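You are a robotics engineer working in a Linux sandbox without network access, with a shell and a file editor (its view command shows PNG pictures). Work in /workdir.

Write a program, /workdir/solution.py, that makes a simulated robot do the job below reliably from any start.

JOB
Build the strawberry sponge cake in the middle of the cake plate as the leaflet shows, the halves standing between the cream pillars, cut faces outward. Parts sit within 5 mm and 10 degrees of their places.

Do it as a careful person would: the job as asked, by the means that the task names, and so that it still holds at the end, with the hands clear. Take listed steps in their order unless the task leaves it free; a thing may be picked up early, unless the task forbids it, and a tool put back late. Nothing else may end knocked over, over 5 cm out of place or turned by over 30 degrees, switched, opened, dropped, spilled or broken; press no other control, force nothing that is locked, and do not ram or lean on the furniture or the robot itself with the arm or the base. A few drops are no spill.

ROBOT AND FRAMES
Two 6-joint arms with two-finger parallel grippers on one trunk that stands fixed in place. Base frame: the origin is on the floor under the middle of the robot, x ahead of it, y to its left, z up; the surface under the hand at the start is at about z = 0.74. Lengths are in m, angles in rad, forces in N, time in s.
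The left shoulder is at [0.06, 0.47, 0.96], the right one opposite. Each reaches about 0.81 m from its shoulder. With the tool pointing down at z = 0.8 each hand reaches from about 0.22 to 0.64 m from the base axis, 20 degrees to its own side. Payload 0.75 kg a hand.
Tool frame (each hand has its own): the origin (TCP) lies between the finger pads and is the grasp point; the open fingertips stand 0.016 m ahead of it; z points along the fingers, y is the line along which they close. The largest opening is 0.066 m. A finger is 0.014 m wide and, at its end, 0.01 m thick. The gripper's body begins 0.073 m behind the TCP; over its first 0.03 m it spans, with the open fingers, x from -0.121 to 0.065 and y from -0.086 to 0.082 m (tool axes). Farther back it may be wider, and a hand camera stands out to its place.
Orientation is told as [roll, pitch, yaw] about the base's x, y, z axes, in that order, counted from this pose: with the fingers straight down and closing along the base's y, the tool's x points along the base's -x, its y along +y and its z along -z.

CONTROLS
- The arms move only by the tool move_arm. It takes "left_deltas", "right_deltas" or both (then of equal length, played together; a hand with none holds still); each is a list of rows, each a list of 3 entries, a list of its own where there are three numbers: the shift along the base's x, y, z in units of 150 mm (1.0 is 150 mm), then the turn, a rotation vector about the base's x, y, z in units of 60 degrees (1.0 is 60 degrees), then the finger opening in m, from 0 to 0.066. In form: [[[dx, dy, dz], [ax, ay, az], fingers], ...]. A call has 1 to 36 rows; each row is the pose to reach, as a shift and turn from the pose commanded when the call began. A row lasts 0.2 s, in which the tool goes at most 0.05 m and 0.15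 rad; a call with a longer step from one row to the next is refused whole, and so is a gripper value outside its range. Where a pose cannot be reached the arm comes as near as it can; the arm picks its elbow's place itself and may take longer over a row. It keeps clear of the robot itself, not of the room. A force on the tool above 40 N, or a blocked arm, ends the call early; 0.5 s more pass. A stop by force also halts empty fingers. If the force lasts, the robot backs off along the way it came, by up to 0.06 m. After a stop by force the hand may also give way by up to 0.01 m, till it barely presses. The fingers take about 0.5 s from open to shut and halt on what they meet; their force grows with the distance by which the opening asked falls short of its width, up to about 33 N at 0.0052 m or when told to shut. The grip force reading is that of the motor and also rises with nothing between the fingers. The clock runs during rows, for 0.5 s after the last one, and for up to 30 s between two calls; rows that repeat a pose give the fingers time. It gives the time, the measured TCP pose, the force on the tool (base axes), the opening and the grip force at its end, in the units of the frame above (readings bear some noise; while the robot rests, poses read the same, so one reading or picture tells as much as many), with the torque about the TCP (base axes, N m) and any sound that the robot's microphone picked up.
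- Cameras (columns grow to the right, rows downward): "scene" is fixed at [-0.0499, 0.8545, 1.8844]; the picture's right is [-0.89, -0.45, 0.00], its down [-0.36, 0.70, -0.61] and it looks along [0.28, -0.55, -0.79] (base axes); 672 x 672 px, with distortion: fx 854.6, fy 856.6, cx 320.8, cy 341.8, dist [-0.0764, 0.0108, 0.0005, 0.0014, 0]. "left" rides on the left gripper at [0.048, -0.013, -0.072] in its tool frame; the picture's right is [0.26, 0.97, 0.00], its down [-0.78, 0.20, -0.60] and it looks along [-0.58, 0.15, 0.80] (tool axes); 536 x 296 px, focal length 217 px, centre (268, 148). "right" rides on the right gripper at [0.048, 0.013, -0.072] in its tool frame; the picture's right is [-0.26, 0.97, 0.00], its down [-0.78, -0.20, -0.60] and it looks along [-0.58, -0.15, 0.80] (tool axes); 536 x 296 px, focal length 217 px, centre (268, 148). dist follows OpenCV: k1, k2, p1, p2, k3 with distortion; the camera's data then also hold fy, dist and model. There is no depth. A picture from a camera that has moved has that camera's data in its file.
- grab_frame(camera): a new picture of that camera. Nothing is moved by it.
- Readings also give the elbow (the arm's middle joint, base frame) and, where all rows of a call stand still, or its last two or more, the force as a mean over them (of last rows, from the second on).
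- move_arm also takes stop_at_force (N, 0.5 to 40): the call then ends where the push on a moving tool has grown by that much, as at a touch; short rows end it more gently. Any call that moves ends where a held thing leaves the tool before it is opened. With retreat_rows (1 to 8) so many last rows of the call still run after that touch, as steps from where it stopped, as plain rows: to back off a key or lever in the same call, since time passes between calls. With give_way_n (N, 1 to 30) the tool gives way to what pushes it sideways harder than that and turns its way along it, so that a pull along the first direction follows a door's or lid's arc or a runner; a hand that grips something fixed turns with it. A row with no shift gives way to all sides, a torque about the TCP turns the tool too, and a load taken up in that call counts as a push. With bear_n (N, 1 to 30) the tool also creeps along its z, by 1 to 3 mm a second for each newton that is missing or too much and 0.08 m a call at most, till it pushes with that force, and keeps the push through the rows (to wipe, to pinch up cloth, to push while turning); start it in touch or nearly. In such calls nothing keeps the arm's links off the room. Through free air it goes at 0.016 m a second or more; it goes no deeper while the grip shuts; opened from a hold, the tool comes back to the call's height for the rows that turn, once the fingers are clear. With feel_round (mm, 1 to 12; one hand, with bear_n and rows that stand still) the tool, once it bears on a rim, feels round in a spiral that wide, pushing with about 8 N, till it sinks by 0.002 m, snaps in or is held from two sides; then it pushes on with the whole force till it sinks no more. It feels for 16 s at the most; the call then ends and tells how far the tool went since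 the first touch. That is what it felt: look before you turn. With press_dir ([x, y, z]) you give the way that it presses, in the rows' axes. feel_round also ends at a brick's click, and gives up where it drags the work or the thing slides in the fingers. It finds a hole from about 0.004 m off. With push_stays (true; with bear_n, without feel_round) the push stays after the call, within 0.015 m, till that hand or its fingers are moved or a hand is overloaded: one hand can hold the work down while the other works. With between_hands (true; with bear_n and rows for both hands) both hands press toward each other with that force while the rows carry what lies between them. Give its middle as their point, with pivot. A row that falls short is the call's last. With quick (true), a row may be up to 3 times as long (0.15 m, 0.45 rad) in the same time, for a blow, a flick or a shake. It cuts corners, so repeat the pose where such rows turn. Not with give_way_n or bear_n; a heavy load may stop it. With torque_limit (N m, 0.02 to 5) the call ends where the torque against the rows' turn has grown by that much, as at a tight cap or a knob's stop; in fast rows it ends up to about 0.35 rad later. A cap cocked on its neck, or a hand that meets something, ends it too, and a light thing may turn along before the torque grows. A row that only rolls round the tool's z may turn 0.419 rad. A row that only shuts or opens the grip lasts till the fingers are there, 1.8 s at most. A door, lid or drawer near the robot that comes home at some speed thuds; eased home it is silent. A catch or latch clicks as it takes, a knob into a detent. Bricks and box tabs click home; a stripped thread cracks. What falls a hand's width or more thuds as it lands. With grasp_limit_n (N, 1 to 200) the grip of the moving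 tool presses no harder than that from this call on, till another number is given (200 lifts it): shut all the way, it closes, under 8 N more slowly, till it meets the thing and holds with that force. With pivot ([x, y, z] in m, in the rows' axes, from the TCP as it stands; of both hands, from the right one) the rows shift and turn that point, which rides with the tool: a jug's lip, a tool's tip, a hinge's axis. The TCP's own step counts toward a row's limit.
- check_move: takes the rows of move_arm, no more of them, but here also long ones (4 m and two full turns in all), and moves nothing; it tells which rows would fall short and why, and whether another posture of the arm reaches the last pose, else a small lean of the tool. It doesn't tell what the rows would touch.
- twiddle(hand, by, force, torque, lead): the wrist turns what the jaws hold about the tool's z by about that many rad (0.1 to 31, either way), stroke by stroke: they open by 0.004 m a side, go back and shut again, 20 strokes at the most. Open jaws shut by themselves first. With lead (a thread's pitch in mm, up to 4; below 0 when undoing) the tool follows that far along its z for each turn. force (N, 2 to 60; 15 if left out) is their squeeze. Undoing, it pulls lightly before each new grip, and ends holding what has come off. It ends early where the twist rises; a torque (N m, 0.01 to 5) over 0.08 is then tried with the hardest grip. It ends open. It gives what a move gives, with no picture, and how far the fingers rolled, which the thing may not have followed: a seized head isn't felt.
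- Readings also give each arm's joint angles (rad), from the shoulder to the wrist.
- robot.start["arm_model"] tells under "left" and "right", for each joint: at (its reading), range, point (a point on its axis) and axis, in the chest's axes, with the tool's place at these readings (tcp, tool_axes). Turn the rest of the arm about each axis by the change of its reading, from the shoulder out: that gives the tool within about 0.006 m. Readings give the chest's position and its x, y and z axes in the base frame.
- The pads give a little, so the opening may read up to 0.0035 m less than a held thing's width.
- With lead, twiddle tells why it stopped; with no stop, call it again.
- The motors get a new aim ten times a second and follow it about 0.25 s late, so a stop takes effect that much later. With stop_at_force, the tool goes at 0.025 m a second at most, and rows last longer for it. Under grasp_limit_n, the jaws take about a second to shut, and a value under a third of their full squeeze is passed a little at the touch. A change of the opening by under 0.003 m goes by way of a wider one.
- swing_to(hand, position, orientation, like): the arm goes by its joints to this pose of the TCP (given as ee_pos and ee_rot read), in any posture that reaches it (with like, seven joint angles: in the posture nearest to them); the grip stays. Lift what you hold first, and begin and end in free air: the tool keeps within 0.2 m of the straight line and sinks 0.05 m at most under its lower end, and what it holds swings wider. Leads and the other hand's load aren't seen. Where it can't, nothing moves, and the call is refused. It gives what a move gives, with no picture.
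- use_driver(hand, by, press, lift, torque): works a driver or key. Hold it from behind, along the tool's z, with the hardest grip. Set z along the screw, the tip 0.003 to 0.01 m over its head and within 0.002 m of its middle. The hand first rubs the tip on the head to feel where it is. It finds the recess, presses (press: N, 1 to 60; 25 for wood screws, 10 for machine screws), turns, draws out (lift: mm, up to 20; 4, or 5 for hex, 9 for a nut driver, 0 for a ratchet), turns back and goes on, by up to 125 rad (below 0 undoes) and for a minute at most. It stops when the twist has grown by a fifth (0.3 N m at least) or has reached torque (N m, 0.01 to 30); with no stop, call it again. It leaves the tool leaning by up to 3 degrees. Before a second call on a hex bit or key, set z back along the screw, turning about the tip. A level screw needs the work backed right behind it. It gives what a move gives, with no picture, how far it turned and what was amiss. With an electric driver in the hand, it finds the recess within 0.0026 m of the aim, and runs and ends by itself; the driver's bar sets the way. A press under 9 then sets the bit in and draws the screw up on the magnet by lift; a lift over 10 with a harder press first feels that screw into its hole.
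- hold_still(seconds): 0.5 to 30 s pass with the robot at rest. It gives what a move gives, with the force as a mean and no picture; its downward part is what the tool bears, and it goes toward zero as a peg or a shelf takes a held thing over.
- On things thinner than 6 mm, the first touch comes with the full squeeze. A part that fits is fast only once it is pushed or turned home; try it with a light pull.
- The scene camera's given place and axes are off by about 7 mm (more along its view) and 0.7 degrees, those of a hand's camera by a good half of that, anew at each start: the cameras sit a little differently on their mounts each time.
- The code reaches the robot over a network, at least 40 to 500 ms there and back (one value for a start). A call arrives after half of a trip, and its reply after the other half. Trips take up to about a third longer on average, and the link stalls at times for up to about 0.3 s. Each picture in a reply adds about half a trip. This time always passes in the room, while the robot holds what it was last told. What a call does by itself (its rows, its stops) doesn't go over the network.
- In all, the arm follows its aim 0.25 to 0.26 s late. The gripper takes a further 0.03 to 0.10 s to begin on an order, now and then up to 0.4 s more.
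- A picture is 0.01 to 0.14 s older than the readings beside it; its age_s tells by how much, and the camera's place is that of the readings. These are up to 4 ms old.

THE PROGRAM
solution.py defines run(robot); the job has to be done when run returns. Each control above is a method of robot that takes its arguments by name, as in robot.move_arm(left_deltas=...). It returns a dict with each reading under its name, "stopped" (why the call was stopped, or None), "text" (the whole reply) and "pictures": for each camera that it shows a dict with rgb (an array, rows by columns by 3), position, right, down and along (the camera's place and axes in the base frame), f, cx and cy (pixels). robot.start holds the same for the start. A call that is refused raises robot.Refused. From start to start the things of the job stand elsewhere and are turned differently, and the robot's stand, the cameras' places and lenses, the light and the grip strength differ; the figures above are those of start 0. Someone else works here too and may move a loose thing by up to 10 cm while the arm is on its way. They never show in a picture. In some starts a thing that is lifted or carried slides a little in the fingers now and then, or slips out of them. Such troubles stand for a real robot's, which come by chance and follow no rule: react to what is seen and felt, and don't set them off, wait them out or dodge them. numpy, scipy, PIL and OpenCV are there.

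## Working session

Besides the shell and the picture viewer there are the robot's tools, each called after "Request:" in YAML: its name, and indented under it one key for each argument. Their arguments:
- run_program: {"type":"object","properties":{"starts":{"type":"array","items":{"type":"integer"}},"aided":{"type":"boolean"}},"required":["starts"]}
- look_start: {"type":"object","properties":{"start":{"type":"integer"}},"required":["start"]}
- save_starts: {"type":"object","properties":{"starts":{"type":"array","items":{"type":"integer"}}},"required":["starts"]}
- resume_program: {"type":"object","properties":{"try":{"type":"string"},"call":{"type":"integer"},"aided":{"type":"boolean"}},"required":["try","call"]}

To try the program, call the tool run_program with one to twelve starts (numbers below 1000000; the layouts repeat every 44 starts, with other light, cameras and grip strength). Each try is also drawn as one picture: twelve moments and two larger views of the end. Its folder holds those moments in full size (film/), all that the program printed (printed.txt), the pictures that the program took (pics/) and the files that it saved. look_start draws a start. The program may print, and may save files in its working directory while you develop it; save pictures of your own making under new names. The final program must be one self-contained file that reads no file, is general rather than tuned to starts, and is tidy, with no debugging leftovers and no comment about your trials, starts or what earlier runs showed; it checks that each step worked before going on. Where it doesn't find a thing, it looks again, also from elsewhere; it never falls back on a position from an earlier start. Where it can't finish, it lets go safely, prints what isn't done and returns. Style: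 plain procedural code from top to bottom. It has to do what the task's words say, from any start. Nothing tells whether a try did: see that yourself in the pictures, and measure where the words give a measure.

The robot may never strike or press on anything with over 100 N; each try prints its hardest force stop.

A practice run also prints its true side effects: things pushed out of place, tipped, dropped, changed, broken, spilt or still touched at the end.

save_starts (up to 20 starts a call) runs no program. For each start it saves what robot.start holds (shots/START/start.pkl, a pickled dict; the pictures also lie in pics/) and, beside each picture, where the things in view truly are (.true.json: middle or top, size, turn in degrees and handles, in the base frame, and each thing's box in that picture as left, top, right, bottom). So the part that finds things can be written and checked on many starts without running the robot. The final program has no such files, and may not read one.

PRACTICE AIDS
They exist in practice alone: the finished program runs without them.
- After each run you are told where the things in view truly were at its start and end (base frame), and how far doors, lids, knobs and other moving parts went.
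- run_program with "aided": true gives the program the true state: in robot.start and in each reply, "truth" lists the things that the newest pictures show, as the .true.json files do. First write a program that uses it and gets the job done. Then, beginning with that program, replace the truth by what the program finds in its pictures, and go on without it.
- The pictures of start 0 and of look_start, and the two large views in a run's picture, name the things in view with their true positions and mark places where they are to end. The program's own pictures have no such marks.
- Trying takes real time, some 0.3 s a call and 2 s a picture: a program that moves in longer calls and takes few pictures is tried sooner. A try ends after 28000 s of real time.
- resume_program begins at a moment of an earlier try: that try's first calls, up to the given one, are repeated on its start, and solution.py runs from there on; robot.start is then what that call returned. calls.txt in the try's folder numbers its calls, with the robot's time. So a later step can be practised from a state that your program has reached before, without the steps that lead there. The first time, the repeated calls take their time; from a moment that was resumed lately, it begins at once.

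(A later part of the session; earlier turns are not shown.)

```bash
cd /workdir; cat src/10_head.py src/15_kinds.py src/20_room.py src/30_motion.py
```

```text
"""Builds the strawberry sponge cake of the leaflet with two arms and their hand cameras."""
from contextlib import suppress
from itertools import product
from types import SimpleNamespace as Record

import cv2
import numpy as np
from scipy.ndimage import gaussian_filter1d, map_coordinates
from scipy.optimize import linear_sum_assignment
from scipy.spatial.transform import Rotation

UP = np.array([0.0, 0.0, 1.0])
SIXTH = np.pi / 3

# The robot. Joints: waist, shoulder, elbow, forearm roll, wrist pitch, wrist roll.
HANDS = ("left", "right")
SIDE = {"left": 1, "right": -1}
SHOULDER = {hand: np.array([0.06, 0.47 * SIDE[hand], 0.96]) for hand in HANDS}
UPPER_ARM, FOREARM, WRIST, KINK = np.hypot(0.3, 0.06), 0.3, 0.1997, np.arctan2(0.06, 0.3)
REACH = 0.592
JOINT_LOW = np.array([-2.6, -1.2, 0.5, -2.6, 0.25, -2.95])
JOINT_HIGH = np.array([2.6, 1.2, 2.7, 2.6, 2.12, 2.95])
FINGERS_DOWN = np.diag([-1.0, 1.0, -1.0])
WIDEST = 0.066
PINCH, HOVER = 0.008, 0.04
FRICTION_LAG = np.array([2.5, 12, 6, 3.5, 3.5, 2]) * 1e-3

# The errors of an arm, which are found from pictures: of its joints, its camera's mount and its stand.
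JOINTS, MOUNT_SHIFT, MOUNT_TURN, STAND_SHIFT, STAND_TURN = slice(0, 6), slice(6, 9), slice(9, 12), slice(12, 15), slice(15, 18)
LIKELY_ERRORS = np.array([20, 10, 10, 50, 25, 40, 4, 3, 4, 5, 5, 5, 4, 4, 2, 6, 6, 0.1]) * 1e-3
NO_ERRORS = np.zeros(18)

# The work place.
TABLE, TRAY_FLOOR, TRAY_RIM, PEDESTAL, PLATE_TOP = 0.74, 0.744, 0.752, 0.774, 0.75
TRAY_HALF = np.array([0.17, 0.14])
LEAFLET_LEAN, ABOVE_ALL = 0.44, 0.875

# Where the left hand goes for an overview, the right one opposite: x, y, heading and tilt in degrees.
OVERVIEW = [(0.52, 0.32, 60, 20), (0.33, 0.36, 40, 10), (0.46, 0.08, 20, 20), (0.25, 0.0, -20, 0),
            (0.25, 0.24, -20, 0), (0.39, 0.56, -80, 0), (0.52, 0.48, -80, 0), (0.46, 0.16, -100, 10)]

# Where in the left camera's picture a thing is best shown, clear of the fingers, in focal lengths from its centre.
CLOSE_AIMS = [(-0.31, -0.44), (0.05, -0.42), (0.42, -0.37)]
WIDE_AIMS = [(-0.3, -0.33), (0.03, -0.27), (0.36, -0.25)]
CAKE_AIMS = [(0.03, -0.1)]

HOP_COST = 3.0
SPONGES = {"right": "nested sponge", "left": "pillared sponge"}

world = Record()
dice = np.random.default_rng(0)


class Unfinished(Exception):
    """A step of the job cannot be done."""


class Lost(Exception):
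    """A part is not where it should be, or a move has failed; the step is tried again."""


# ---------------------------------------------------------------- kinematics

def turn(axis, angle):
    """Rotation matrices about axis 0, 1 or 2."""
    angle = np.asarray(angle, float)
    i, j = (axis + 1) % 3, (axis + 2) % 3
    R = np.zeros(angle.shape + (3, 3))
    R[..., axis, axis] = 1
    R[..., i, i] = R[..., j, j] = np.cos(angle)
    R[..., j, i] = np.sin(angle)
    R[..., i, j] = -np.sin(angle)
    return R


def rotation(vector):
    vector = np.asarray(vector, float)
    return Rotation.from_rotvec(vector.reshape(-1, 3)).as_matrix().reshape(vector.shape + (3,))


def turn_between(A, B):
    """The rotation vector that takes the axes A to B."""
    return Rotation.from_matrix(B @ np.swapaxes(A, -1, -2)).as_rotvec()


def place(p, R, points):
    """Points given in the frames (p, R), in the base frame."""
    return p[..., None, :] + points @ np.swapaxes(R, -1, -2)


def attitude(heading, tilt, roll=0.0):
    """Tool axes: the fingers lean by tilt from straight down toward the heading."""
    return turn(2, heading) @ turn(1, -np.asarray(tilt)) @ turn(0, roll) @ FINGERS_DOWN


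def wrap(angle, period=2 * np.pi):
    return (angle + period / 2) % period - period / 2


def length(v):
    return np.linalg.norm(v, axis=-1)


def unit(v):
    return v / np.maximum(length(v), 1e-12)[..., None]


def outward(angle):
    angle = np.asarray(angle, float)
    return np.stack([np.cos(angle), np.sin(angle), 0 * angle], -1)


def bearing(v):
    return np.arctan2(v[..., 1], v[..., 0])


def forward(hand, q, errors=None):
    """TCP and tool axes when the joints read q."""
    errors = world.arm[hand].errors if errors is None else errors
    q = q + errors[JOINTS]
    waist = rotation(errors[STAND_TURN]) @ turn(2, q[..., 0])
    upper = waist @ turn(1, q[..., 1] + KINK)
    fore = waist @ turn(1, q[..., 1] + q[..., 2])
    R = fore @ turn(2, q[..., 3]) @ turn(1, q[..., 4]) @ turn(2, q[..., 5])
    return SHOULDER[hand] + errors[STAND_SHIFT] + UPPER_ARM * upper[..., 2] + FOREARM * fore[..., 2] + WRIST * R[..., 2], R


def inverse(hand, p, R, errors=None, stretch=REACH + 0.004):
    """The joints' readings for a tool pose, elbow up; beyond reach the arm points there, stretched."""
    errors = world.arm[hand].errors if errors is None else errors
    stand = rotation(errors[STAND_TURN])
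    wrist = (p - WRIST * R[..., 2] - SHOULDER[hand] - errors[STAND_SHIFT]) @ stand
    span = np.clip(length(wrist), 0.1, stretch)
    bend = np.arccos((span ** 2 - UPPER_ARM ** 2 - FOREARM ** 2) / (2 * UPPER_ARM * FOREARM))
    waist, elbow = bearing(wrist), bend + KINK
    shoulder = (np.arctan2(length(wrist[..., :2]), wrist[..., 2]) - KINK
                - np.arctan2(FOREARM * np.sin(bend), UPPER_ARM + FOREARM * np.cos(bend)))
    M = np.swapaxes(stand @ turn(2, waist) @ turn(1, shoulder + elbow), -1, -2) @ R
    return np.stack([waist, shoulder, elbow, np.arctan2(M[..., 1, 2], M[..., 0, 2]), np.arccos(np.clip(M[..., 2, 2], -1, 1)),
                     np.arctan2(M[..., 2, 1], -M[..., 2, 0])], -1) - errors[JOINTS]


def extension(hand, p, R):
    """How far the wrist is from the shoulder."""
    return length(p - WRIST * R[..., 2] - SHOULDER[hand] - world.arm[hand].errors[STAND_SHIFT])


def reachable(hand, p, R):
    q = inverse(hand, p, R)
    return (extension(hand, p, R) < REACH) & (q > JOINT_LOW).all(-1) & (q < JOINT_HIGH).all(-1)


def read_pose(hand):
    R = Rotation.from_euler("xyz", world.reply[hand + "_ee_rot"]).as_matrix() @ FINGERS_DOWN
    return np.array(world.reply[hand + "_ee_pos"]), R


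def readings(hand, p, R):
    """The joints' readings behind a pose that the robot reports."""
    return inverse(hand, p, R, NO_ERRORS, UPPER_ARM + FOREARM - 1e-6)


def joints(hand):
    return readings(hand, *read_pose(hand))


def gap(hand):
    return world.reply[hand + "_gripper_width"]


def tool(hand):
    """Where the tool truly is."""
    return forward(hand, joints(hand))


# ---------------------------------------------------------------- the parts

def lathe(profile, angles=np.arange(16) * np.pi / 8):
    """Points on a body of revolution; the profile lists radius and height."""
    return np.vstack([radius * outward(angles) + height * UP for radius, height in profile])


def six(radius, *rest):
    return [(*(radius * outward(k * SIXTH))[:2], *rest) for k in range(6)]


def holds(width, opening, heights, headings, tilts, x=0.0):
    """Ways to hold a part: the tool's pose in the part's frame, the jaws' gaps, and a cost for a high grip."""
    return [Record(p=np.array([x, 0, height]) - PINCH * R[:, 2], R=R, width=width, opening=opening, cost=0.4 * rank)
            for rank, height in enumerate(heights) for heading in headings
            for R in attitude(np.radians(heading), np.radians(tilts))]


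BERRY_PROFILE = [(0.0094, 0.0), (0.012, 0.002), (0.0134, 0.005), (0.014, 0.01), (0.0126, 0.016), (0.0103, 0.022),
                 (0.0071, 0.027), (0.0039, 0.0305), (0.002, 0.032)]
PILLAR = lathe([(0.0115, 0.03), (0.0115, 0.058), (0.007, 0.064)])
BAND = [(0, 0, 0.001, 0.0791, "red", "foot"), (0, 0, 0.0215, 0.0791, "red", "top")]
DISC = [("", lathe([(0.08, 0), (0.08, 0.03)]))]
STEEP = np.arange(-60, 61, 7.5)
ANY_TILT = np.r_[-150:-60:15, STEEP, 75:151:15]

# Each part has its origin at its foot and z along its axis; the cut face of a half looks along x.
# posts: x, y, top and radius of cylinders that cover it.  circles: x, y, z, radius and look of its markings.
# bodies: colour and hull.  spins: how many turns about its axis leave it alike.  rests: its tilts on the table.
KINDS = {
    "pedestal": Record(posts=np.array([(0, 0, PEDESTAL - TRAY_FLOOR, 0.05)])),
    "holder": Record(posts=np.array([(0, 0, PEDESTAL - TRAY_FLOOR, 0.013)])),
    "hand": Record(
        posts=np.array([(x, y, z, 0.045) for x, y in ((-0.1, 0), (0.03, 0), (0, -0.06), (0, 0.06)) for z in (-0.07, -0.15)]
                       + [(0, 0, 0, 0.045), (0, 0, -0.26, 0.07)])),
    "plate": Record(
        posts=np.array([(0, 0, 0.01, 0.11)]),
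        circles=[(0, 0, 0.01, 0.0869, "dark", "line"), (0, 0, 0.01, 0.1037, "dark", "line")]),
    "pillared sponge": Record(
        posts=np.array([(0, 0, 0.03, 0.08), (0, 0, 0.064, 0.0255)] + six(0.064, 0.064, 0.0115)),
        circles=BAND, bodies=DISC, count=1, spins=6, sunk=0.0,
        holds=holds(0.0516, WIDEST, [0.05, 0.055], range(0, 60, 15), STEEP)),
    "nested sponge": Record(
        posts=np.array([(0, 0, 0.03, 0.08), (0, 0, 0.046, 0.02)] + six(0.056, 0.035, 0.0205)),
        circles=BAND + six(0.056, 0.0323, 0.0178, "red", "rope"), bodies=DISC, count=1, spins=6, sunk=0.0,
        holds=holds(0.0395, 0.056, [0.042], range(0, 60, 15), STEEP)),
    "half": Record(
        posts=np.array([(-0.007, 0, 0.032, 0.008), (-0.005, 0.008, 0.022, 0.007), (-0.005, -0.008, 0.022, 0.007)]),
        bodies=[("red", lathe(BERRY_PROFILE, np.linspace(0.5, 1.5, 9) * np.pi) * (1.1, 1, 1))], count=6, spins=1, rests=[0.0],
        sure=0.4, sunk=0.0,
        holds=holds(0.014, 0.029, [0.013, 0.017, 0.021], (90, -90), STEEP, -0.0075)
        + holds(0.026, 0.039, [0.013, 0.017], (0, 180), ANY_TILT, -0.005)),
    "berry": Record(
        posts=np.array([(0, 0, 0.02, 0.014), (0, 0, 0.032, 0.009)]),
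        bodies=[("red", lathe(BERRY_PROFILE))], count=6, spins=24, rests=[0.0], sure=0.4, sunk=0.0,
        holds=holds(0.027, 0.042, [0.015, 0.019], [0], ANY_TILT)),
    "pick": Record(
        posts=np.array([(0, 0, z, 0.006) for z in (0.005, 0.02, 0.035, 0.05)] + [(0, 0, 0.082, 0.0105)]),
        bodies=[("green", lathe([(0.0105, 0.069), (0.0105, 0.082)])),
                ("green", lathe([(0.004, 0.0), (0.00525, 0.008), (0.00525, 0.069)]))], count=1, spins=24, rests=[1.49],
        sure=0.15, sunk=0.069,
        holds=holds(0.0203, 0.036, [0.08], [0], ANY_TILT)),
    "rose": Record(
        posts=np.array([(0, 0, z, 0.003) for z in (0.002, 0.01, 0.018, 0.026)] + six(0.009, 0.038, 0.011)
                       + six(0.013, 0.055, 0.011)),
        bodies=[("red", lathe([(0.017, 0.0362), (0.0212, 0.0415), (0.0238, 0.0506), (0.011, 0.058)])),
                ("green", lathe([(0.0005, 0.001), (0.002, 0.004), (0.002, 0.03)]))], count=1, spins=24, rests=[1.12, 1.52],
        sure=0.25, sunk=0.031,
        holds=holds(0.04, 0.058, [0.046], [0], ANY_TILT)),
}
SMALL = ("half", "berry", "pick", "rose")


def new_thing(kind, p, R=np.eye(3)):
    return Record(kind=kind, p=np.array(p, float), R=R, seen_by=None, slack=0.45 if kind in SMALL else 0.25)


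def forget(thing):
    world.things = [other for other in world.things if other is not thing]


def known(kind):
    return [thing for thing in world.things if thing.kind == kind]


def hull(kind):
    return np.vstack([points for _, points in KINDS[kind].bodies])


def middle(kind):
    """The middle of a part's main body, in its own frame."""
    points = KINDS[kind].bodies[0][1]
    return (points.min(0) + points.max(0)) / 2


def centre(thing):
    return thing.p + thing.R @ middle(thing.kind)


# ---------------------------------------------------------------- room to move

def finger(opening, sign):
    """Points on one finger, in the tool frame."""
    z = np.array([0.0165, 0.013, 0.009, 0.004, -0.002, -0.008, -0.015, -0.022, -0.03, -0.04, -0.05, -0.062, -0.073])
    knots = [-0.073, -0.048, -0.03, 0.0, 0.0185]
    half_width = np.interp(z, knots, [0.028, 0.028, 0.02, 0.01, 0.0045])
    inner = np.interp(z, knots, [0.006, 0.006, 0.004, 0.0015, 0.0])
    outer = np.interp(z, knots, [0.026, 0.026, 0.021, 0.01, 0.002])
    return np.vstack([np.stack([a * half_width, sign * (opening / 2 + y), z], -1)
                      for a in (-1, 0, 1) for y in (inner, outer)])


def block(x, y, z):
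    return np.stack(np.meshgrid(np.linspace(*x), np.linspace(*y), np.linspace(*z)), -1).reshape(-1, 3)


def gripper(hand, opening):
    """Points on the fingers, their rail, the camera and the motor, in the tool frame."""
    camera_y = -0.013 * SIDE[hand]
    return np.vstack([finger(opening, 1), finger(opening, -1),
                      block((-0.04, 0.025, 3), (-0.086, 0.086, 7), (-0.105, -0.07, 2)),
                      block((0.042, 0.065, 2), (camera_y - 0.012, camera_y + 0.012, 2), (-0.097, -0.073, 2)),
                      block((-0.127, -0.07, 3), (-0.03, 0.03, 3), (-0.147, -0.093, 2)),
                      block((-0.04, 0.04, 2), (-0.03, 0.03, 2), (-0.22, -0.16, 2))])


def posts_of(thing):
    """Upright cylinders that cover a thing: x, y, radius and top."""
    shape = KINDS[thing.kind].posts
    tops = place(thing.p, thing.R, shape[:, :3])
    return np.c_[tops[:, :2], shape[:, 3], tops[:, 2] + length(thing.R[:2, 2]) * shape[:, 3]]


def posts(without=None):
    return np.vstack([np.zeros((0, 4))] + [posts_of(thing) for thing in world.things if thing is not without])


def over_rim(tray, points):
    """How far the points are outside the middle line of a tray's rim."""
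    local = np.abs((points - tray.p) @ tray.R)[..., :2]
    return (local - TRAY_HALF + 0.002).max(-1)


def clearance(clouds, obstacles):
    """The room left round each cloud of points; a height counts 2.5 times as much as a distance."""
    clouds = clouds.astype(np.float32)
    x, y, z = np.moveaxis(clouds, -1, 0)
    room = np.minimum(2.5 * (z - TABLE), (world.back - x) * np.cos(LEAFLET_LEAN) + (z - TABLE) * np.sin(LEAFLET_LEAN))
    for tray in world.trays:
        outside = over_rim(tray, clouds)
        room = np.minimum(room, np.maximum(np.abs(outside) - 0.002, 2.5 * (z - TRAY_RIM)))
        room = np.minimum(room, np.maximum(outside, 2.5 * (z - TRAY_FLOOR)))
    room = room.min(-1)
    middle = clouds.mean(-2)
    extent, lowest = length(clouds[..., :2] - middle[..., None, :2]).max(-1), z.min(-1)
    for px, py, radius, top in obstacles.astype(np.float32):
        near = np.maximum(length(middle[..., :2] - (px, py)) - extent - radius, 2.5 * (lowest - top)) < room
        gap = np.maximum(np.hypot(x[near] - px, y[near] - py) - radius, 2.5 * (z[near] - top))
        room[near] = np.minimum(room[near], gap.min(-1))
    return room


def hand_room(hand, p, R):
    """The clearance of the hand, and of what it holds, at these poses."""
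    points = np.vstack([gripper(hand, gap(hand)), world.arm[hand].load])
    return clearance(place(p, R, points), posts())


# ---------------------------------------------------------------- motion

def sag(q):
    """By how much the soft joints must be led to bear the arm's weight."""
    upper, fore = np.sin(q[1] + KINK), np.sin(q[1] + q[2])
    return 1e-3 * np.array([0, -11 * (upper + fore), -8 * fore, 8 * fore * np.sin(q[3]) * np.sin(q[4]), 0, 0])


def command_for(hand, q):
    """The pose to command for the joints to read q, ahead of sag and friction."""
    return forward(hand, q + sag(q) + FRICTION_LAG * world.arm[hand].moving, NO_ERRORS)


def renew_command(hand):
    """Takes the arm to rest where the robot's own commanded pose puts it."""
    world.arm[hand].command = command_for(hand, joints(hand))


def send(hand, poses, **options):
    """Plays the commanded poses as rows, minding the grip; tells whether they all ran."""
    arm = world.arm[hand]
    for first in range(0, len(poses), 20):
        part, (p0, R0) = poses[first:first + 20], arm.command
        rows = [[((p - p0) / 0.15).tolist(), (turn_between(R0, R) / SIXTH).tolist(), arm.opening] for p, R in part]
        world.reply = world.robot.move_arm(**{hand + "_deltas": rows}, **options)
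        arm.command, (p, R) = part[-1], read_pose(hand)
        ran = not world.reply["stopped"] and length(p - part[-1][0]) < 0.07 and length(turn_between(R, part[-1][1])) < 0.2
        if not ran:
            log("ASTRAY", (p - arm.command[0]) * 1e3, np.degrees(turn_between(R, arm.command[1])))
            renew_command(hand)
        if arm.hop and abs(gap(hand) - arm.hop.grip.width) > arm.hop.grip.play:
            log("BAD GRIP", gap(hand))
            raise Lost("the %s is not held as it should be" % arm.hop.thing.kind)
        if not ran:
            return False
    return True


def drive(hand, path):
    """Follows a path of joint angles, one to a row."""
    arm = world.arm[hand]
    poses, before, run = [arm.command], joints(hand), np.zeros(6)
    for q in path:
        run = np.where(run * (q - before) > 0, run, 0) + q - before
        arm.moving, before = np.where(np.abs(run) > 0.002, np.sign(run), arm.moving), q
        (p0, R0), (p, R) = poses[-1], command_for(hand, q)
        twist = turn_between(R0, R)
        count = int(max(length(p - p0) / 0.049, length(twist) / 0.147)) + 1
        poses += [(p0 + (p - p0) * k, rotation(twist * k) @ R0) for k in np.arange(1, count + 1) / count]
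    return send(hand, poses[1:] + poses[-1:])


def paced(hand, path, step):
    """Spaces a dense joint path into rows of at most step, starting and ending gently."""
    p, R = forward(hand, path)
    cost = np.maximum(length(np.diff(p, axis=0)) / step, length(turn_between(R[:-1], R[1:])) / 0.135)
    done = np.r_[0, np.cumsum(cost + 1e-9)]
    speed = np.ones(int(done[-1] + 2.2))
    speed[0], speed[-1] = 0.5, 0.3
    marks = np.cumsum(speed) / speed.sum() * done[-1]
    return np.stack([np.interp(marks, done, angles) for angles in path.T], -1)


def straight(hand, start, end):
    share = np.linspace(0, 1, 12)[:, None]
    return inverse(hand, start[0] + share * (end[0] - start[0]),
                   rotation(share * turn_between(start[1], end[1])) @ start[1])


def trim(hand, p, R, gain):
    """Learns from where the free hand has come to rest; returns by how much it missed p."""
    arm, (p_now, R_now) = world.arm[hand], tool(hand)
    arm.command = arm.command[0] - gain * (p - p_now), rotation(-gain * turn_between(R_now, R)) @ arm.command[1]
    return p - p_now


def glide(hand, p, R, step=0.012, gain=0.0):
    """A straight move; returns by how much the hand missed p."""
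    path = straight(hand, tool(hand), (p, R))
    ran = drive(hand, paced(hand, path, step))
    return trim(hand, *forward(hand, path[-1]), gain * ran)


def travel(hand, p, R):
    """Goes to a pose through the air, over whatever is in the way."""
    for _ in range(3):
        p0, R0 = tool(hand)
        ends = hand_room(hand, np.array([p0, p]), np.array([R0, R]))
        for height in np.arange(min(p0[2], p[2]), 1.12, 0.02):
            up, down = (np.r_[a[:2], max(a[2], height)] for a in (p0, p))
            across = np.linspace(inverse(hand, up, R0), inverse(hand, down, R), 40)
            share = np.linspace(0, 1, 40)
            margin = np.minimum(0.05, 0.2 * np.minimum(share, 1 - share) * length(p - p0) + 0.025)
            if (hand_room(hand, *forward(hand, across)) > np.minimum(margin, max(0.02, ends.min() - 0.005))).all():
                break
        legs = [straight(hand, (p0, R0), (up, R0))] if up[2] > p0[2] + 0.001 else []
        legs += [across] + ([straight(hand, (down, R), (p, R))] if down[2] > p[2] + 0.001 else [])
        if drive(hand, np.vstack([paced(hand, leg, 0.036) for leg in legs])):
            trim(hand, *forward(hand, legs[-1][-1]), 0.5)
            return
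        p0, R0 = tool(hand)
        glide(hand, p0 + 0.04 * UP, R0)
    raise Lost("the %s arm is blocked" % hand)


def use(hand):
    """Parks every arm but this one on its own side."""
    for other in HANDS:
        if other != hand and not world.arm[other].parked:
            travel(other, np.array([0.26, 0.5 * SIDE[other], 1.03]), attitude(0.0, 0.0))
        world.arm[other].parked = other != hand


def fingers(hand, opening, **options):
    """Opens or shuts the fingers; returns how far apart they end."""
    arm = world.arm[hand]
    arm.opening = float(opening)
    send(hand, [arm.command] * 2, **options)
    return gap(hand)
```

```bash
cd /workdir; cat src/40_camera.py src/50_parts.py
```

```text
# ---------------------------------------------------------------- cameras

def picture_axes(picture):
    return np.array([picture["right"], picture["down"], picture["along"]]).T


def camera_pose(hand, q, errors):
    """Where the camera truly is when the joints read q."""
    shift, axes = world.arm[hand].mount
    p, R = forward(hand, q, errors)
    return p + R @ (shift + errors[MOUNT_SHIFT]), R @ rotation(errors[MOUNT_TURN]) @ axes


def project(view, points):
    local = (points - view.p) @ view.R
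    return local[..., :2] / np.maximum(local[..., 2:], 0.004) * view.f + view.centre


def snap(hand):
    """A picture of a hand's camera, as colour maps that are blank where the fingers are."""
    arm, picture = world.arm[hand], world.robot.grab_frame(camera=hand)["pictures"][hand]
    R = picture_axes(picture) @ arm.mount[1].T
    view = Record(hand=hand, f=picture["f"], centre=np.array([picture["cx"], picture["cy"]]),
                  q=readings(hand, picture["position"] - R @ arm.mount[0], R))
    view.p, view.R = camera_pose(hand, view.q, arm.errors)
    light = np.log(picture["rgb"].astype(np.float32) + 12)
    blind = np.zeros(light.shape[:2], np.uint8)
    for sign in (1, -1):
        points = place(*forward(hand, view.q), finger(gap(hand), sign))
        cv2.fillConvexPoly(blind, cv2.convexHull(project(view, points).astype(np.int32)), 1)
    light[cv2.dilate(blind, np.ones((13, 13), np.uint8)) > 0] = np.nan
    r, g, b = np.moveaxis(light, -1, 0)
    view.maps = {"red": r - g + 0.6 * (b - g), "green": g - r + 0.6 * (g - b), "dark": -r, "wood": g - b}
    return view


def sample(view, colour, pixels):
    return map_coordinates(view.maps[colour], [pixels[..., 1], pixels[..., 0]], order=1, cval=np.nan)


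def colour_at(view, colour, points):
    return sample(view, colour, project(view, points))


def average(values, axis=0, doubt=0.0):
    """The mean of the values that were seen, drawn toward zero where few were."""
    values = np.asarray(values)
    return np.nansum(values, axis) / (np.isfinite(values).sum(axis) + doubt + 1e-9)


def in_sight(eye, points, obstacles):
    ray = (eye - points)[..., None, :]
    offset, rise = obstacles[:, :2] - points[..., None, :2], obstacles[:, 3] - points[..., None, 2]
    share = np.clip((offset * ray[..., :2]).sum(-1) / (length(ray[..., :2]) ** 2 + 1e-9), 0, rise / ray[..., 2])
    return ~((length(offset - share[..., None] * ray[..., :2]) < obstacles[:, 2] - 0.002) & (rise > 0.003)).any(-1)


def ground_grid(around, reach, step):
    x, y = (np.arange(c - r, c + r + step / 2, step) for c, r in zip(around[:2], np.broadcast_to(reach, 2)))
    return np.stack(np.broadcast_arrays(x[:, None], y, around[2]), -1)


def best_of(candidates, scores):
    index = np.unravel_index(np.argmax(scores), scores.shape)
    return candidates[index], scores[index]


# ---------------------------------------------------------------- plate and sponges

def border_score(views, points, normals, coarseness):
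    """How well wood shows outside a border and none inside it."""
    shift = (0.002 + 0.008 * coarseness) * normals
    return np.mean([np.clip(np.nan_to_num(colour_at(view, "wood", points + shift) - colour_at(view, "wood", points - shift)),
                            -0.3, 0.3).mean(-1) for view in views], 0)


def spot_plate(views, near, reach):
    """Roughly where the plate is, going by its edge."""
    grid, normals = ground_grid(np.r_[near[:2], PLATE_TOP], reach, 0.01), outward(np.arange(32) * np.pi / 16)
    return best_of(grid, border_score(views, grid[..., None, :] + 0.11 * normals, normals, 2.5))[0]


def plate_votes(view, grid, step):
    """How well a thin green ring of the plate's size shows round each point of the grid."""
    top = np.nan_to_num(colour_at(view, "green", grid), nan=0.0).astype(np.float32)
    ridge = np.clip(top - cv2.medianBlur(top, 5), 0, 0.1) * (top > -0.15)
    offsets = length(ground_grid(np.zeros(3), 0.1, step)) - KINDS["plate"].circles[0][3]
    ring, halo = np.exp(-(offsets / 0.004) ** 2), np.exp(-(offsets / 0.01) ** 2)
    return cv2.filter2D(ridge, -1, ring / ring.sum() - halo / halo.sum(), borderType=cv2.BORDER_CONSTANT)


def find_plate(views, near):
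    grid = ground_grid(np.r_[near[:2], PLATE_TOP], 0.15, 0.002)
    votes = np.mean([plate_votes(view, grid, 0.002) for view in views], 0)
    p, score = best_of(grid[50:-50, 50:-50], votes[50:-50, 50:-50])
    return new_thing("plate", np.r_[p[:2], TABLE]), score


def band_votes(view, feet):
    """How well the pink band of a sponge shows for each of these feet."""
    around = feet[..., None, :] + 0.079 * outward(bearing(view.p - feet)[..., None] + np.linspace(-1, 1, 9))
    below, low, high, above = (colour_at(view, "red", around + z * UP) for z in (-0.005, 0.006, 0.016, 0.027))
    votes = np.clip(np.minimum(low - below, high - above), -0.05, 0.15)
    return np.moveaxis(np.where(unit(view.p - around)[..., 2] < 0.92, votes, np.nan), -1, 0)


def find_sponge(kind, views, near, reach, others=()):
    grid = ground_grid(near, reach, 0.004)
    if world.trays:
        grid[..., 2] = floor_under(grid, for_sponge=True)
    votes = average(np.vstack([band_votes(view, grid) for view in views]), doubt=5)
    for other in others:
        votes[length(grid - other) < 0.05] = 0
    p, score = best_of(grid, votes)
    return new_thing(kind, p), score


def nest_score(view, sponge, yaws):
    rings = np.vstack([lathe([(radius, z)]) + (x, y, 0) for x, y, z, radius, _, _ in KINDS[sponge.kind].circles[2:]])
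    return np.clip(colour_at(view, "red", place(sponge.p, turn(2, yaws), rings)), 0, 0.4)


def pillar_score(view, sponge, yaws):
    feet = sponge.p + 0.064 * outward(yaws[:, None] + np.arange(6) * SIXTH)
    pixels, normals = outline(view, feet.reshape(-1, 1, 3) + PILLAR, 48)
    step = sample(view, "dark", pixels + 1.2 * normals) - sample(view, "dark", pixels - 1.2 * normals)
    return np.minimum(np.abs(step), 0.25).reshape(len(yaws), -1)


def top_score(view, sponge, yaws):
    """How well the sponge's pillars or nests show, point by point, for each yaw."""
    return (pillar_score if sponge.kind == "pillared sponge" else nest_score)(view, sponge, yaws)


def find_yaw(views, sponge):
    """Turns the sponge's record by the least angle that matches its pillars or nests to the pictures."""
    yaws = bearing(sponge.R[:, 0]) + np.radians(np.arange(-30, 30, 0.5))
    scores = average(np.hstack([top_score(view, sponge, yaws) for view in views]), 1)
    sponge.R = turn(2, yaws[gaussian_filter1d(scores, 2, mode="wrap").argmax()])


def trace(view, thing, reach):
    """Finds the thing's circles in a picture, at most reach pixels from where they are expected."""
    rays, circles, scales = [], [], []
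    steps = np.arange(-reach - 6, reach + 6.1, 0.25)
    for x, y, z, radius, colour, look in KINDS[thing.kind].circles:
        ring = outward(np.linspace(0, 2 * np.pi, int(800 * radius), endpoint=False))
        points, out = place(thing.p, thing.R, radius * ring + (x, y, z)), ring @ thing.R.T
        pixels = project(view, points)
        across = unit(project(view, points + 1e-4 * np.cross(thing.R[:, 2], out)) - pixels)[:, ::-1] * (1, -1)
        across *= np.sign((across * (project(view, points + 1e-4 * UP) - pixels)).sum(-1))[:, None]
        profile = sample(view, colour, pixels[:, None] + across[:, None] * steps[:, None])
        soft = gaussian_filter1d(profile, 3, axis=1, truncate=2)
        if look == "line":
            response = soft - np.maximum(np.roll(soft, 12, 1), np.roll(soft, -12, 1))
        elif look == "rope":
            response = gaussian_filter1d(profile, 8, axis=1, truncate=2) - gaussian_filter1d(profile, 24, axis=1, truncate=1)
        else:
            response = (np.roll(soft, 3, 1) - np.roll(soft, -3, 1)) * (1 if look == "top" else -1)
        response = response[:, 24:-24]
        best = response.argmax(1)
        good = (response.max(1) > 0.04) & (best > 0) & (best < response.shape[1] - 1)
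        good &= in_sight(view.p, points, posts(without=thing)) & (length(points - view.p) < 0.5)
        if look in ("top", "foot"):
            good &= (unit(view.p - points) * out).sum(-1) > 0.35
        found = pixels + across * steps[24:-24][best, None]
        rays.append(np.c_[(found - view.centre) / view.f, np.ones(len(found))][good])
        circles.append(np.tile((x, y, z, radius), (good.sum(), 1)))
        scales.append(1e4 * np.abs((across * (project(view, points + 1e-4 * out) - pixels)).sum(-1))[good])
    return Record(view=view, thing=thing, rays=np.vstack(rays), circles=np.vstack(circles), scales=np.hstack(scales))


def misfit(sighting, camera, pose):
    """By how many pixels the traced points miss their circles."""
    eye, rays = (camera[0] - pose[0]) @ pose[1], sighting.rays @ camera[1].T @ pose[1]
    points = eye + rays * ((sighting.circles[:, 2] - eye[2]) / rays[:, 2])[:, None]
    return (length(points[:, :2] - sighting.circles[:, :2]) - sighting.circles[:, 3]) * sighting.scales


def adjust(sightings, tolerance, hands=()):
    """Fits the things, and the errors of these hands, to the sightings; returns how many points fit in each."""
    things = list({id(s.thing): s.thing for s in sightings}.values())
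    views = list({id(s.view): s.view for s in sightings}.values())

    def unpack(x):
        moves, errors = x[:3 * len(things)].reshape(-1, 3), dict(zip(hands, x[3 * len(things):].reshape(-1, len(NO_ERRORS))))
        poses = {id(t): (t.p + (a, b, 0), turn(2, c) @ t.R) for t, (a, b, c) in zip(things, moves)}
        cameras = {id(v): camera_pose(v.hand, v.q, errors[v.hand]) if v.hand in hands else (v.p, v.R) for v in views}
        return poses, cameras, errors

    def misfits(x):
        poses, cameras, _ = unpack(x)
        return [misfit(s, cameras[id(s.view)], poses[id(s.thing)]) for s in sightings]

    likely = np.hstack([np.full(3 * len(things), 0.3)] + [LIKELY_ERRORS] * len(hands))
    x = np.hstack([np.zeros(3 * len(things))] + [world.arm[hand].errors for hand in hands])
    for _ in range(4):
        miss = np.hstack(misfits(x))
        slopes = np.stack([(np.hstack(misfits(x + 1e-6 * e)) - miss) / 1e-6 for e in np.eye(len(x))], -1)
        step = np.zeros(len(x))
        for _ in range(8):
            weighted = slopes.T / (1 + ((miss + slopes @ step) / tolerance) ** 2) / 9
            step = -np.linalg.solve(weighted @ slopes + np.diag(likely ** -2), weighted @ miss + x / likely ** 2)
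        x += step
        if np.abs(step).max() < 0.003:
            break
    counts = np.array([(np.abs(miss) < 1.5).sum() for miss in misfits(x)])
    poses, cameras, errors = unpack(x)
    for thing in things:
        thing.p, thing.R = poses[id(thing)]
    for view in views:
        view.p, view.R = cameras[id(view)]
    for hand in hands:
        world.arm[hand].errors = errors[hand]
    return counts


# ---------------------------------------------------------------- small parts, trays and leaflet

def search(score, p, R, spread, rounds=10):
    """Breeds the poses (p, R) toward the best score(p, R, coarseness); returns the best one and its score."""
    for k in range(rounds):
        coarseness = 0.72 ** k
        best = np.repeat(np.argsort(-score(p, R, coarseness))[:max(4, 20 - 3 * k)], max(6, 2 * k))
        moves = dice.normal(size=(len(best), 6)) * spread * coarseness
        moves[np.r_[True, np.diff(best) != 0]] = 0
        p, R = p[best] + moves[:, :3], rotation(moves[:, 3:]) @ R[best]
    scores = score(p, R, 0.0)
    return p[scores.argmax()], R[scores.argmax()], scores.max()


def outline(view, points, count=32):
    """Evenly spaced pixels on the outline of each convex body, and the outward normals there."""
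    pixels = project(view, points)
    compass = outward(np.arange(24) * np.pi / 12)[:, :2]
    corners = np.take_along_axis(pixels, (compass @ np.swapaxes(pixels, 1, 2)).argmax(-1)[..., None], 1)
    sides = np.roll(corners, -1, 1) - corners
    ends = np.cumsum(length(sides), 1)
    marks = ends[:, -1:] * (np.arange(count) + 0.5) / count
    rows, side = np.arange(len(points))[:, None], (ends[:, None] < marks[..., None]).sum(-1)
    along = unit(sides[rows, side])
    return corners[rows, side] + sides[rows, side] - along * (ends[rows, side] - marks)[..., None], along[..., ::-1] * (1, -1)


def contrast(view, colour, points, coarseness):
    """How much more of the colour lies inside each body's outline than outside it, point by point."""
    pixels, normals = outline(view, points)
    width = 1.2 + 0.004 * coarseness * view.f / length(points[0, 0] - view.p)
    inside, outside = (np.clip(sample(view, colour, pixels + k * width * normals), 0, 0.8) for k in (-1, 1))
    return np.tanh(2 * (inside - outside))


def floor_under(p, for_sponge=False):
    """The height of what lies under these points; a sponge rests on the other's pillars."""
    floor = np.full(p.shape[:-1], TABLE)
    for tray in world.trays:
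        floor = np.where(over_rim(tray, p) < 0, TRAY_FLOOR, floor)
    for thing in world.things:
        if thing.kind in ("plate", "pedestal") or "sponge" in thing.kind:
            shape = KINDS[thing.kind].posts
            top = thing.p[2] + (shape[:, 2].max() if for_sponge else shape[0, 2])
            floor = np.where(length((p - thing.p)[..., :2]) < shape[0, 3], np.maximum(floor, top), floor)
    return floor


def match(kind, views, p, R, coarseness=0.0, stuck=False):
    """How well the pictures show a part with its middle at each of these poses; of a stuck one, only the head shows."""
    return np.mean([average(contrast(view, colour, place(p, R, points - middle(kind)), coarseness), -1, doubt=4)
                    for view in views for colour, points in KINDS[kind].bodies[:1 if stuck else 2]], 0)


def shows(views, thing):
    """Whether the core of a small part has its colour in all these pictures."""
    colour, points = KINDS[thing.kind].bodies[0]
    core = place(centre(thing), thing.R, 0.65 * (points - middle(thing.kind)))
    strengths = [colour_at(view, colour, core) for view in views]
    return all((strength > 0.5).sum() >= 0.7 * np.isfinite(strength).sum() for strength in strengths)


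def fit_part(kind, views, near, doubt, way):
    """The pose of a part with its middle near a point; way is "standing", "lying" or "stuck" upright in a hole."""
    points = hull(kind) - middle(kind)

    def above_floor(p, R):
        return p[..., 2] + (R[..., 2, :] @ points.T).min(-1) - floor_under(p)

    def rest(p, R):
        return p - above_floor(p, R)[..., None] * UP if way == "standing" else p

    def score(p, R, coarseness):
        afloat = np.maximum(0, np.abs(above_floor(p, R)) - 0.005) * (way == "lying")
        return match(kind, views, rest(p, R), R, coarseness, way == "stuck") - 20 * afloat

    count = 600 if way == "lying" else 200
    free = np.array([1, 1, way != "standing", way == "lying", way == "lying", 1])
    R = Rotation.random(count, dice).as_matrix() if way == "lying" else turn(2, dice.uniform(-np.pi, np.pi, count))
    p = near + dice.normal(size=(count, 3)) * free[:3] * doubt
    if way == "lying":
        p -= above_floor(p, R)[:, None] * UP
    p, R, best = search(score, p, R, free * ([0.003] * 3 + [0.3] * 3), 12 if way == "lying" else 10)
    p = rest(p, R)
    if KINDS[kind].spins > 1:
        R = turn(2, bearing(R[:, 2])) @ turn(1, np.arccos(min(1, R[2, 2])))
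    thing = new_thing(kind, p - R @ middle(kind), R)
    thing.score = best
    return thing


def sponge_bulk():
    return np.reshape([(*thing.p[:2], 0.08, posts_of(thing)[1, 3]) for thing in world.things if "sponge" in thing.kind], (-1, 4))


def colour_spots(views, colour, height):
    """Points at a height over the table where all pictures agree on a strong colour, the largest spots first."""
    grid = ground_grid(np.array([world.back - 0.21, 0, 0]), (0.21, 0.72), 0.003)
    grid[..., 2] = floor_under(grid) + height
    votes = []
    for view in views:
        strength = np.clip((colour_at(view, colour, grid) - 0.25) / 0.3, 0, 1)
        strength[length(grid - view.p) > 0.6] = np.nan
        seen = np.isfinite(strength)
        strength[seen] = np.where(in_sight(view.p, grid[seen], sponge_bulk()), strength[seen], np.nan)
        votes.append(strength)
    agreed = (average(votes, doubt=0.45) > 0.72) & (grid[..., 0] > world.front - 0.01)
    size = cv2.GaussianBlur(agreed.astype(np.float32), (0, 0), 2)
    spots = []
    while size.max() > 0.2:
        spots.append(best_of(grid, size)[0])
        size[length((grid - spots[-1])[..., :2]) < 0.024] = 0
    return spots


def best_views(views, point, count):
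    """The nearest pictures that show the point."""
    ring = point + 0.015 * outward(np.arange(6) * SIXTH)
    shown = [view for view in views
             if (np.isfinite(colour_at(view, "red", ring)) & in_sight(view.p, ring, sponge_bulk())).mean() > 0.8]
    return sorted(shown, key=lambda view: length(view.p - point))[:count]


def find_tray(views, near, reach):
    along = np.linspace(-0.85, 0.85, 14)[:, None]
    normals = np.repeat(outward(np.arange(4) * np.pi / 2), len(along), 0)
    rim = (normals + np.tile(along, (4, 1)) * np.cross(UP, normals)) * np.r_[TRAY_HALF, 0]
    p = ground_grid(np.r_[near[:2], TRAY_RIM - 0.002], reach, 0.01).reshape(-1, 3)
    p, R, score = search(lambda p, R, coarseness: border_score(views, place(p, R, rim), place(0 * p, R, normals), coarseness),
                         p, turn(2, np.zeros(len(p))), np.array([0.008, 0.008, 0, 0, 0, 0.03]))
    return Record(p=p, R=R, score=score)


def find_wood_end(views, start, direction):
    """The x at which the table's wood ends, going from start ahead (1) or back (-1)."""
    grid = ground_grid(np.r_[start[:2] + (0.2 * direction, 0), TABLE], (0.2, 0.12), 0.004)
    wood = np.median(average([colour_at(view, "wood", grid) for view in views]), 1)[::direction]
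    steps = gaussian_filter1d(wood, 1.5, order=1)
    return grid[::direction, 0, 0][np.argmax(steps < 0.5 * steps.min()) + 1]
```

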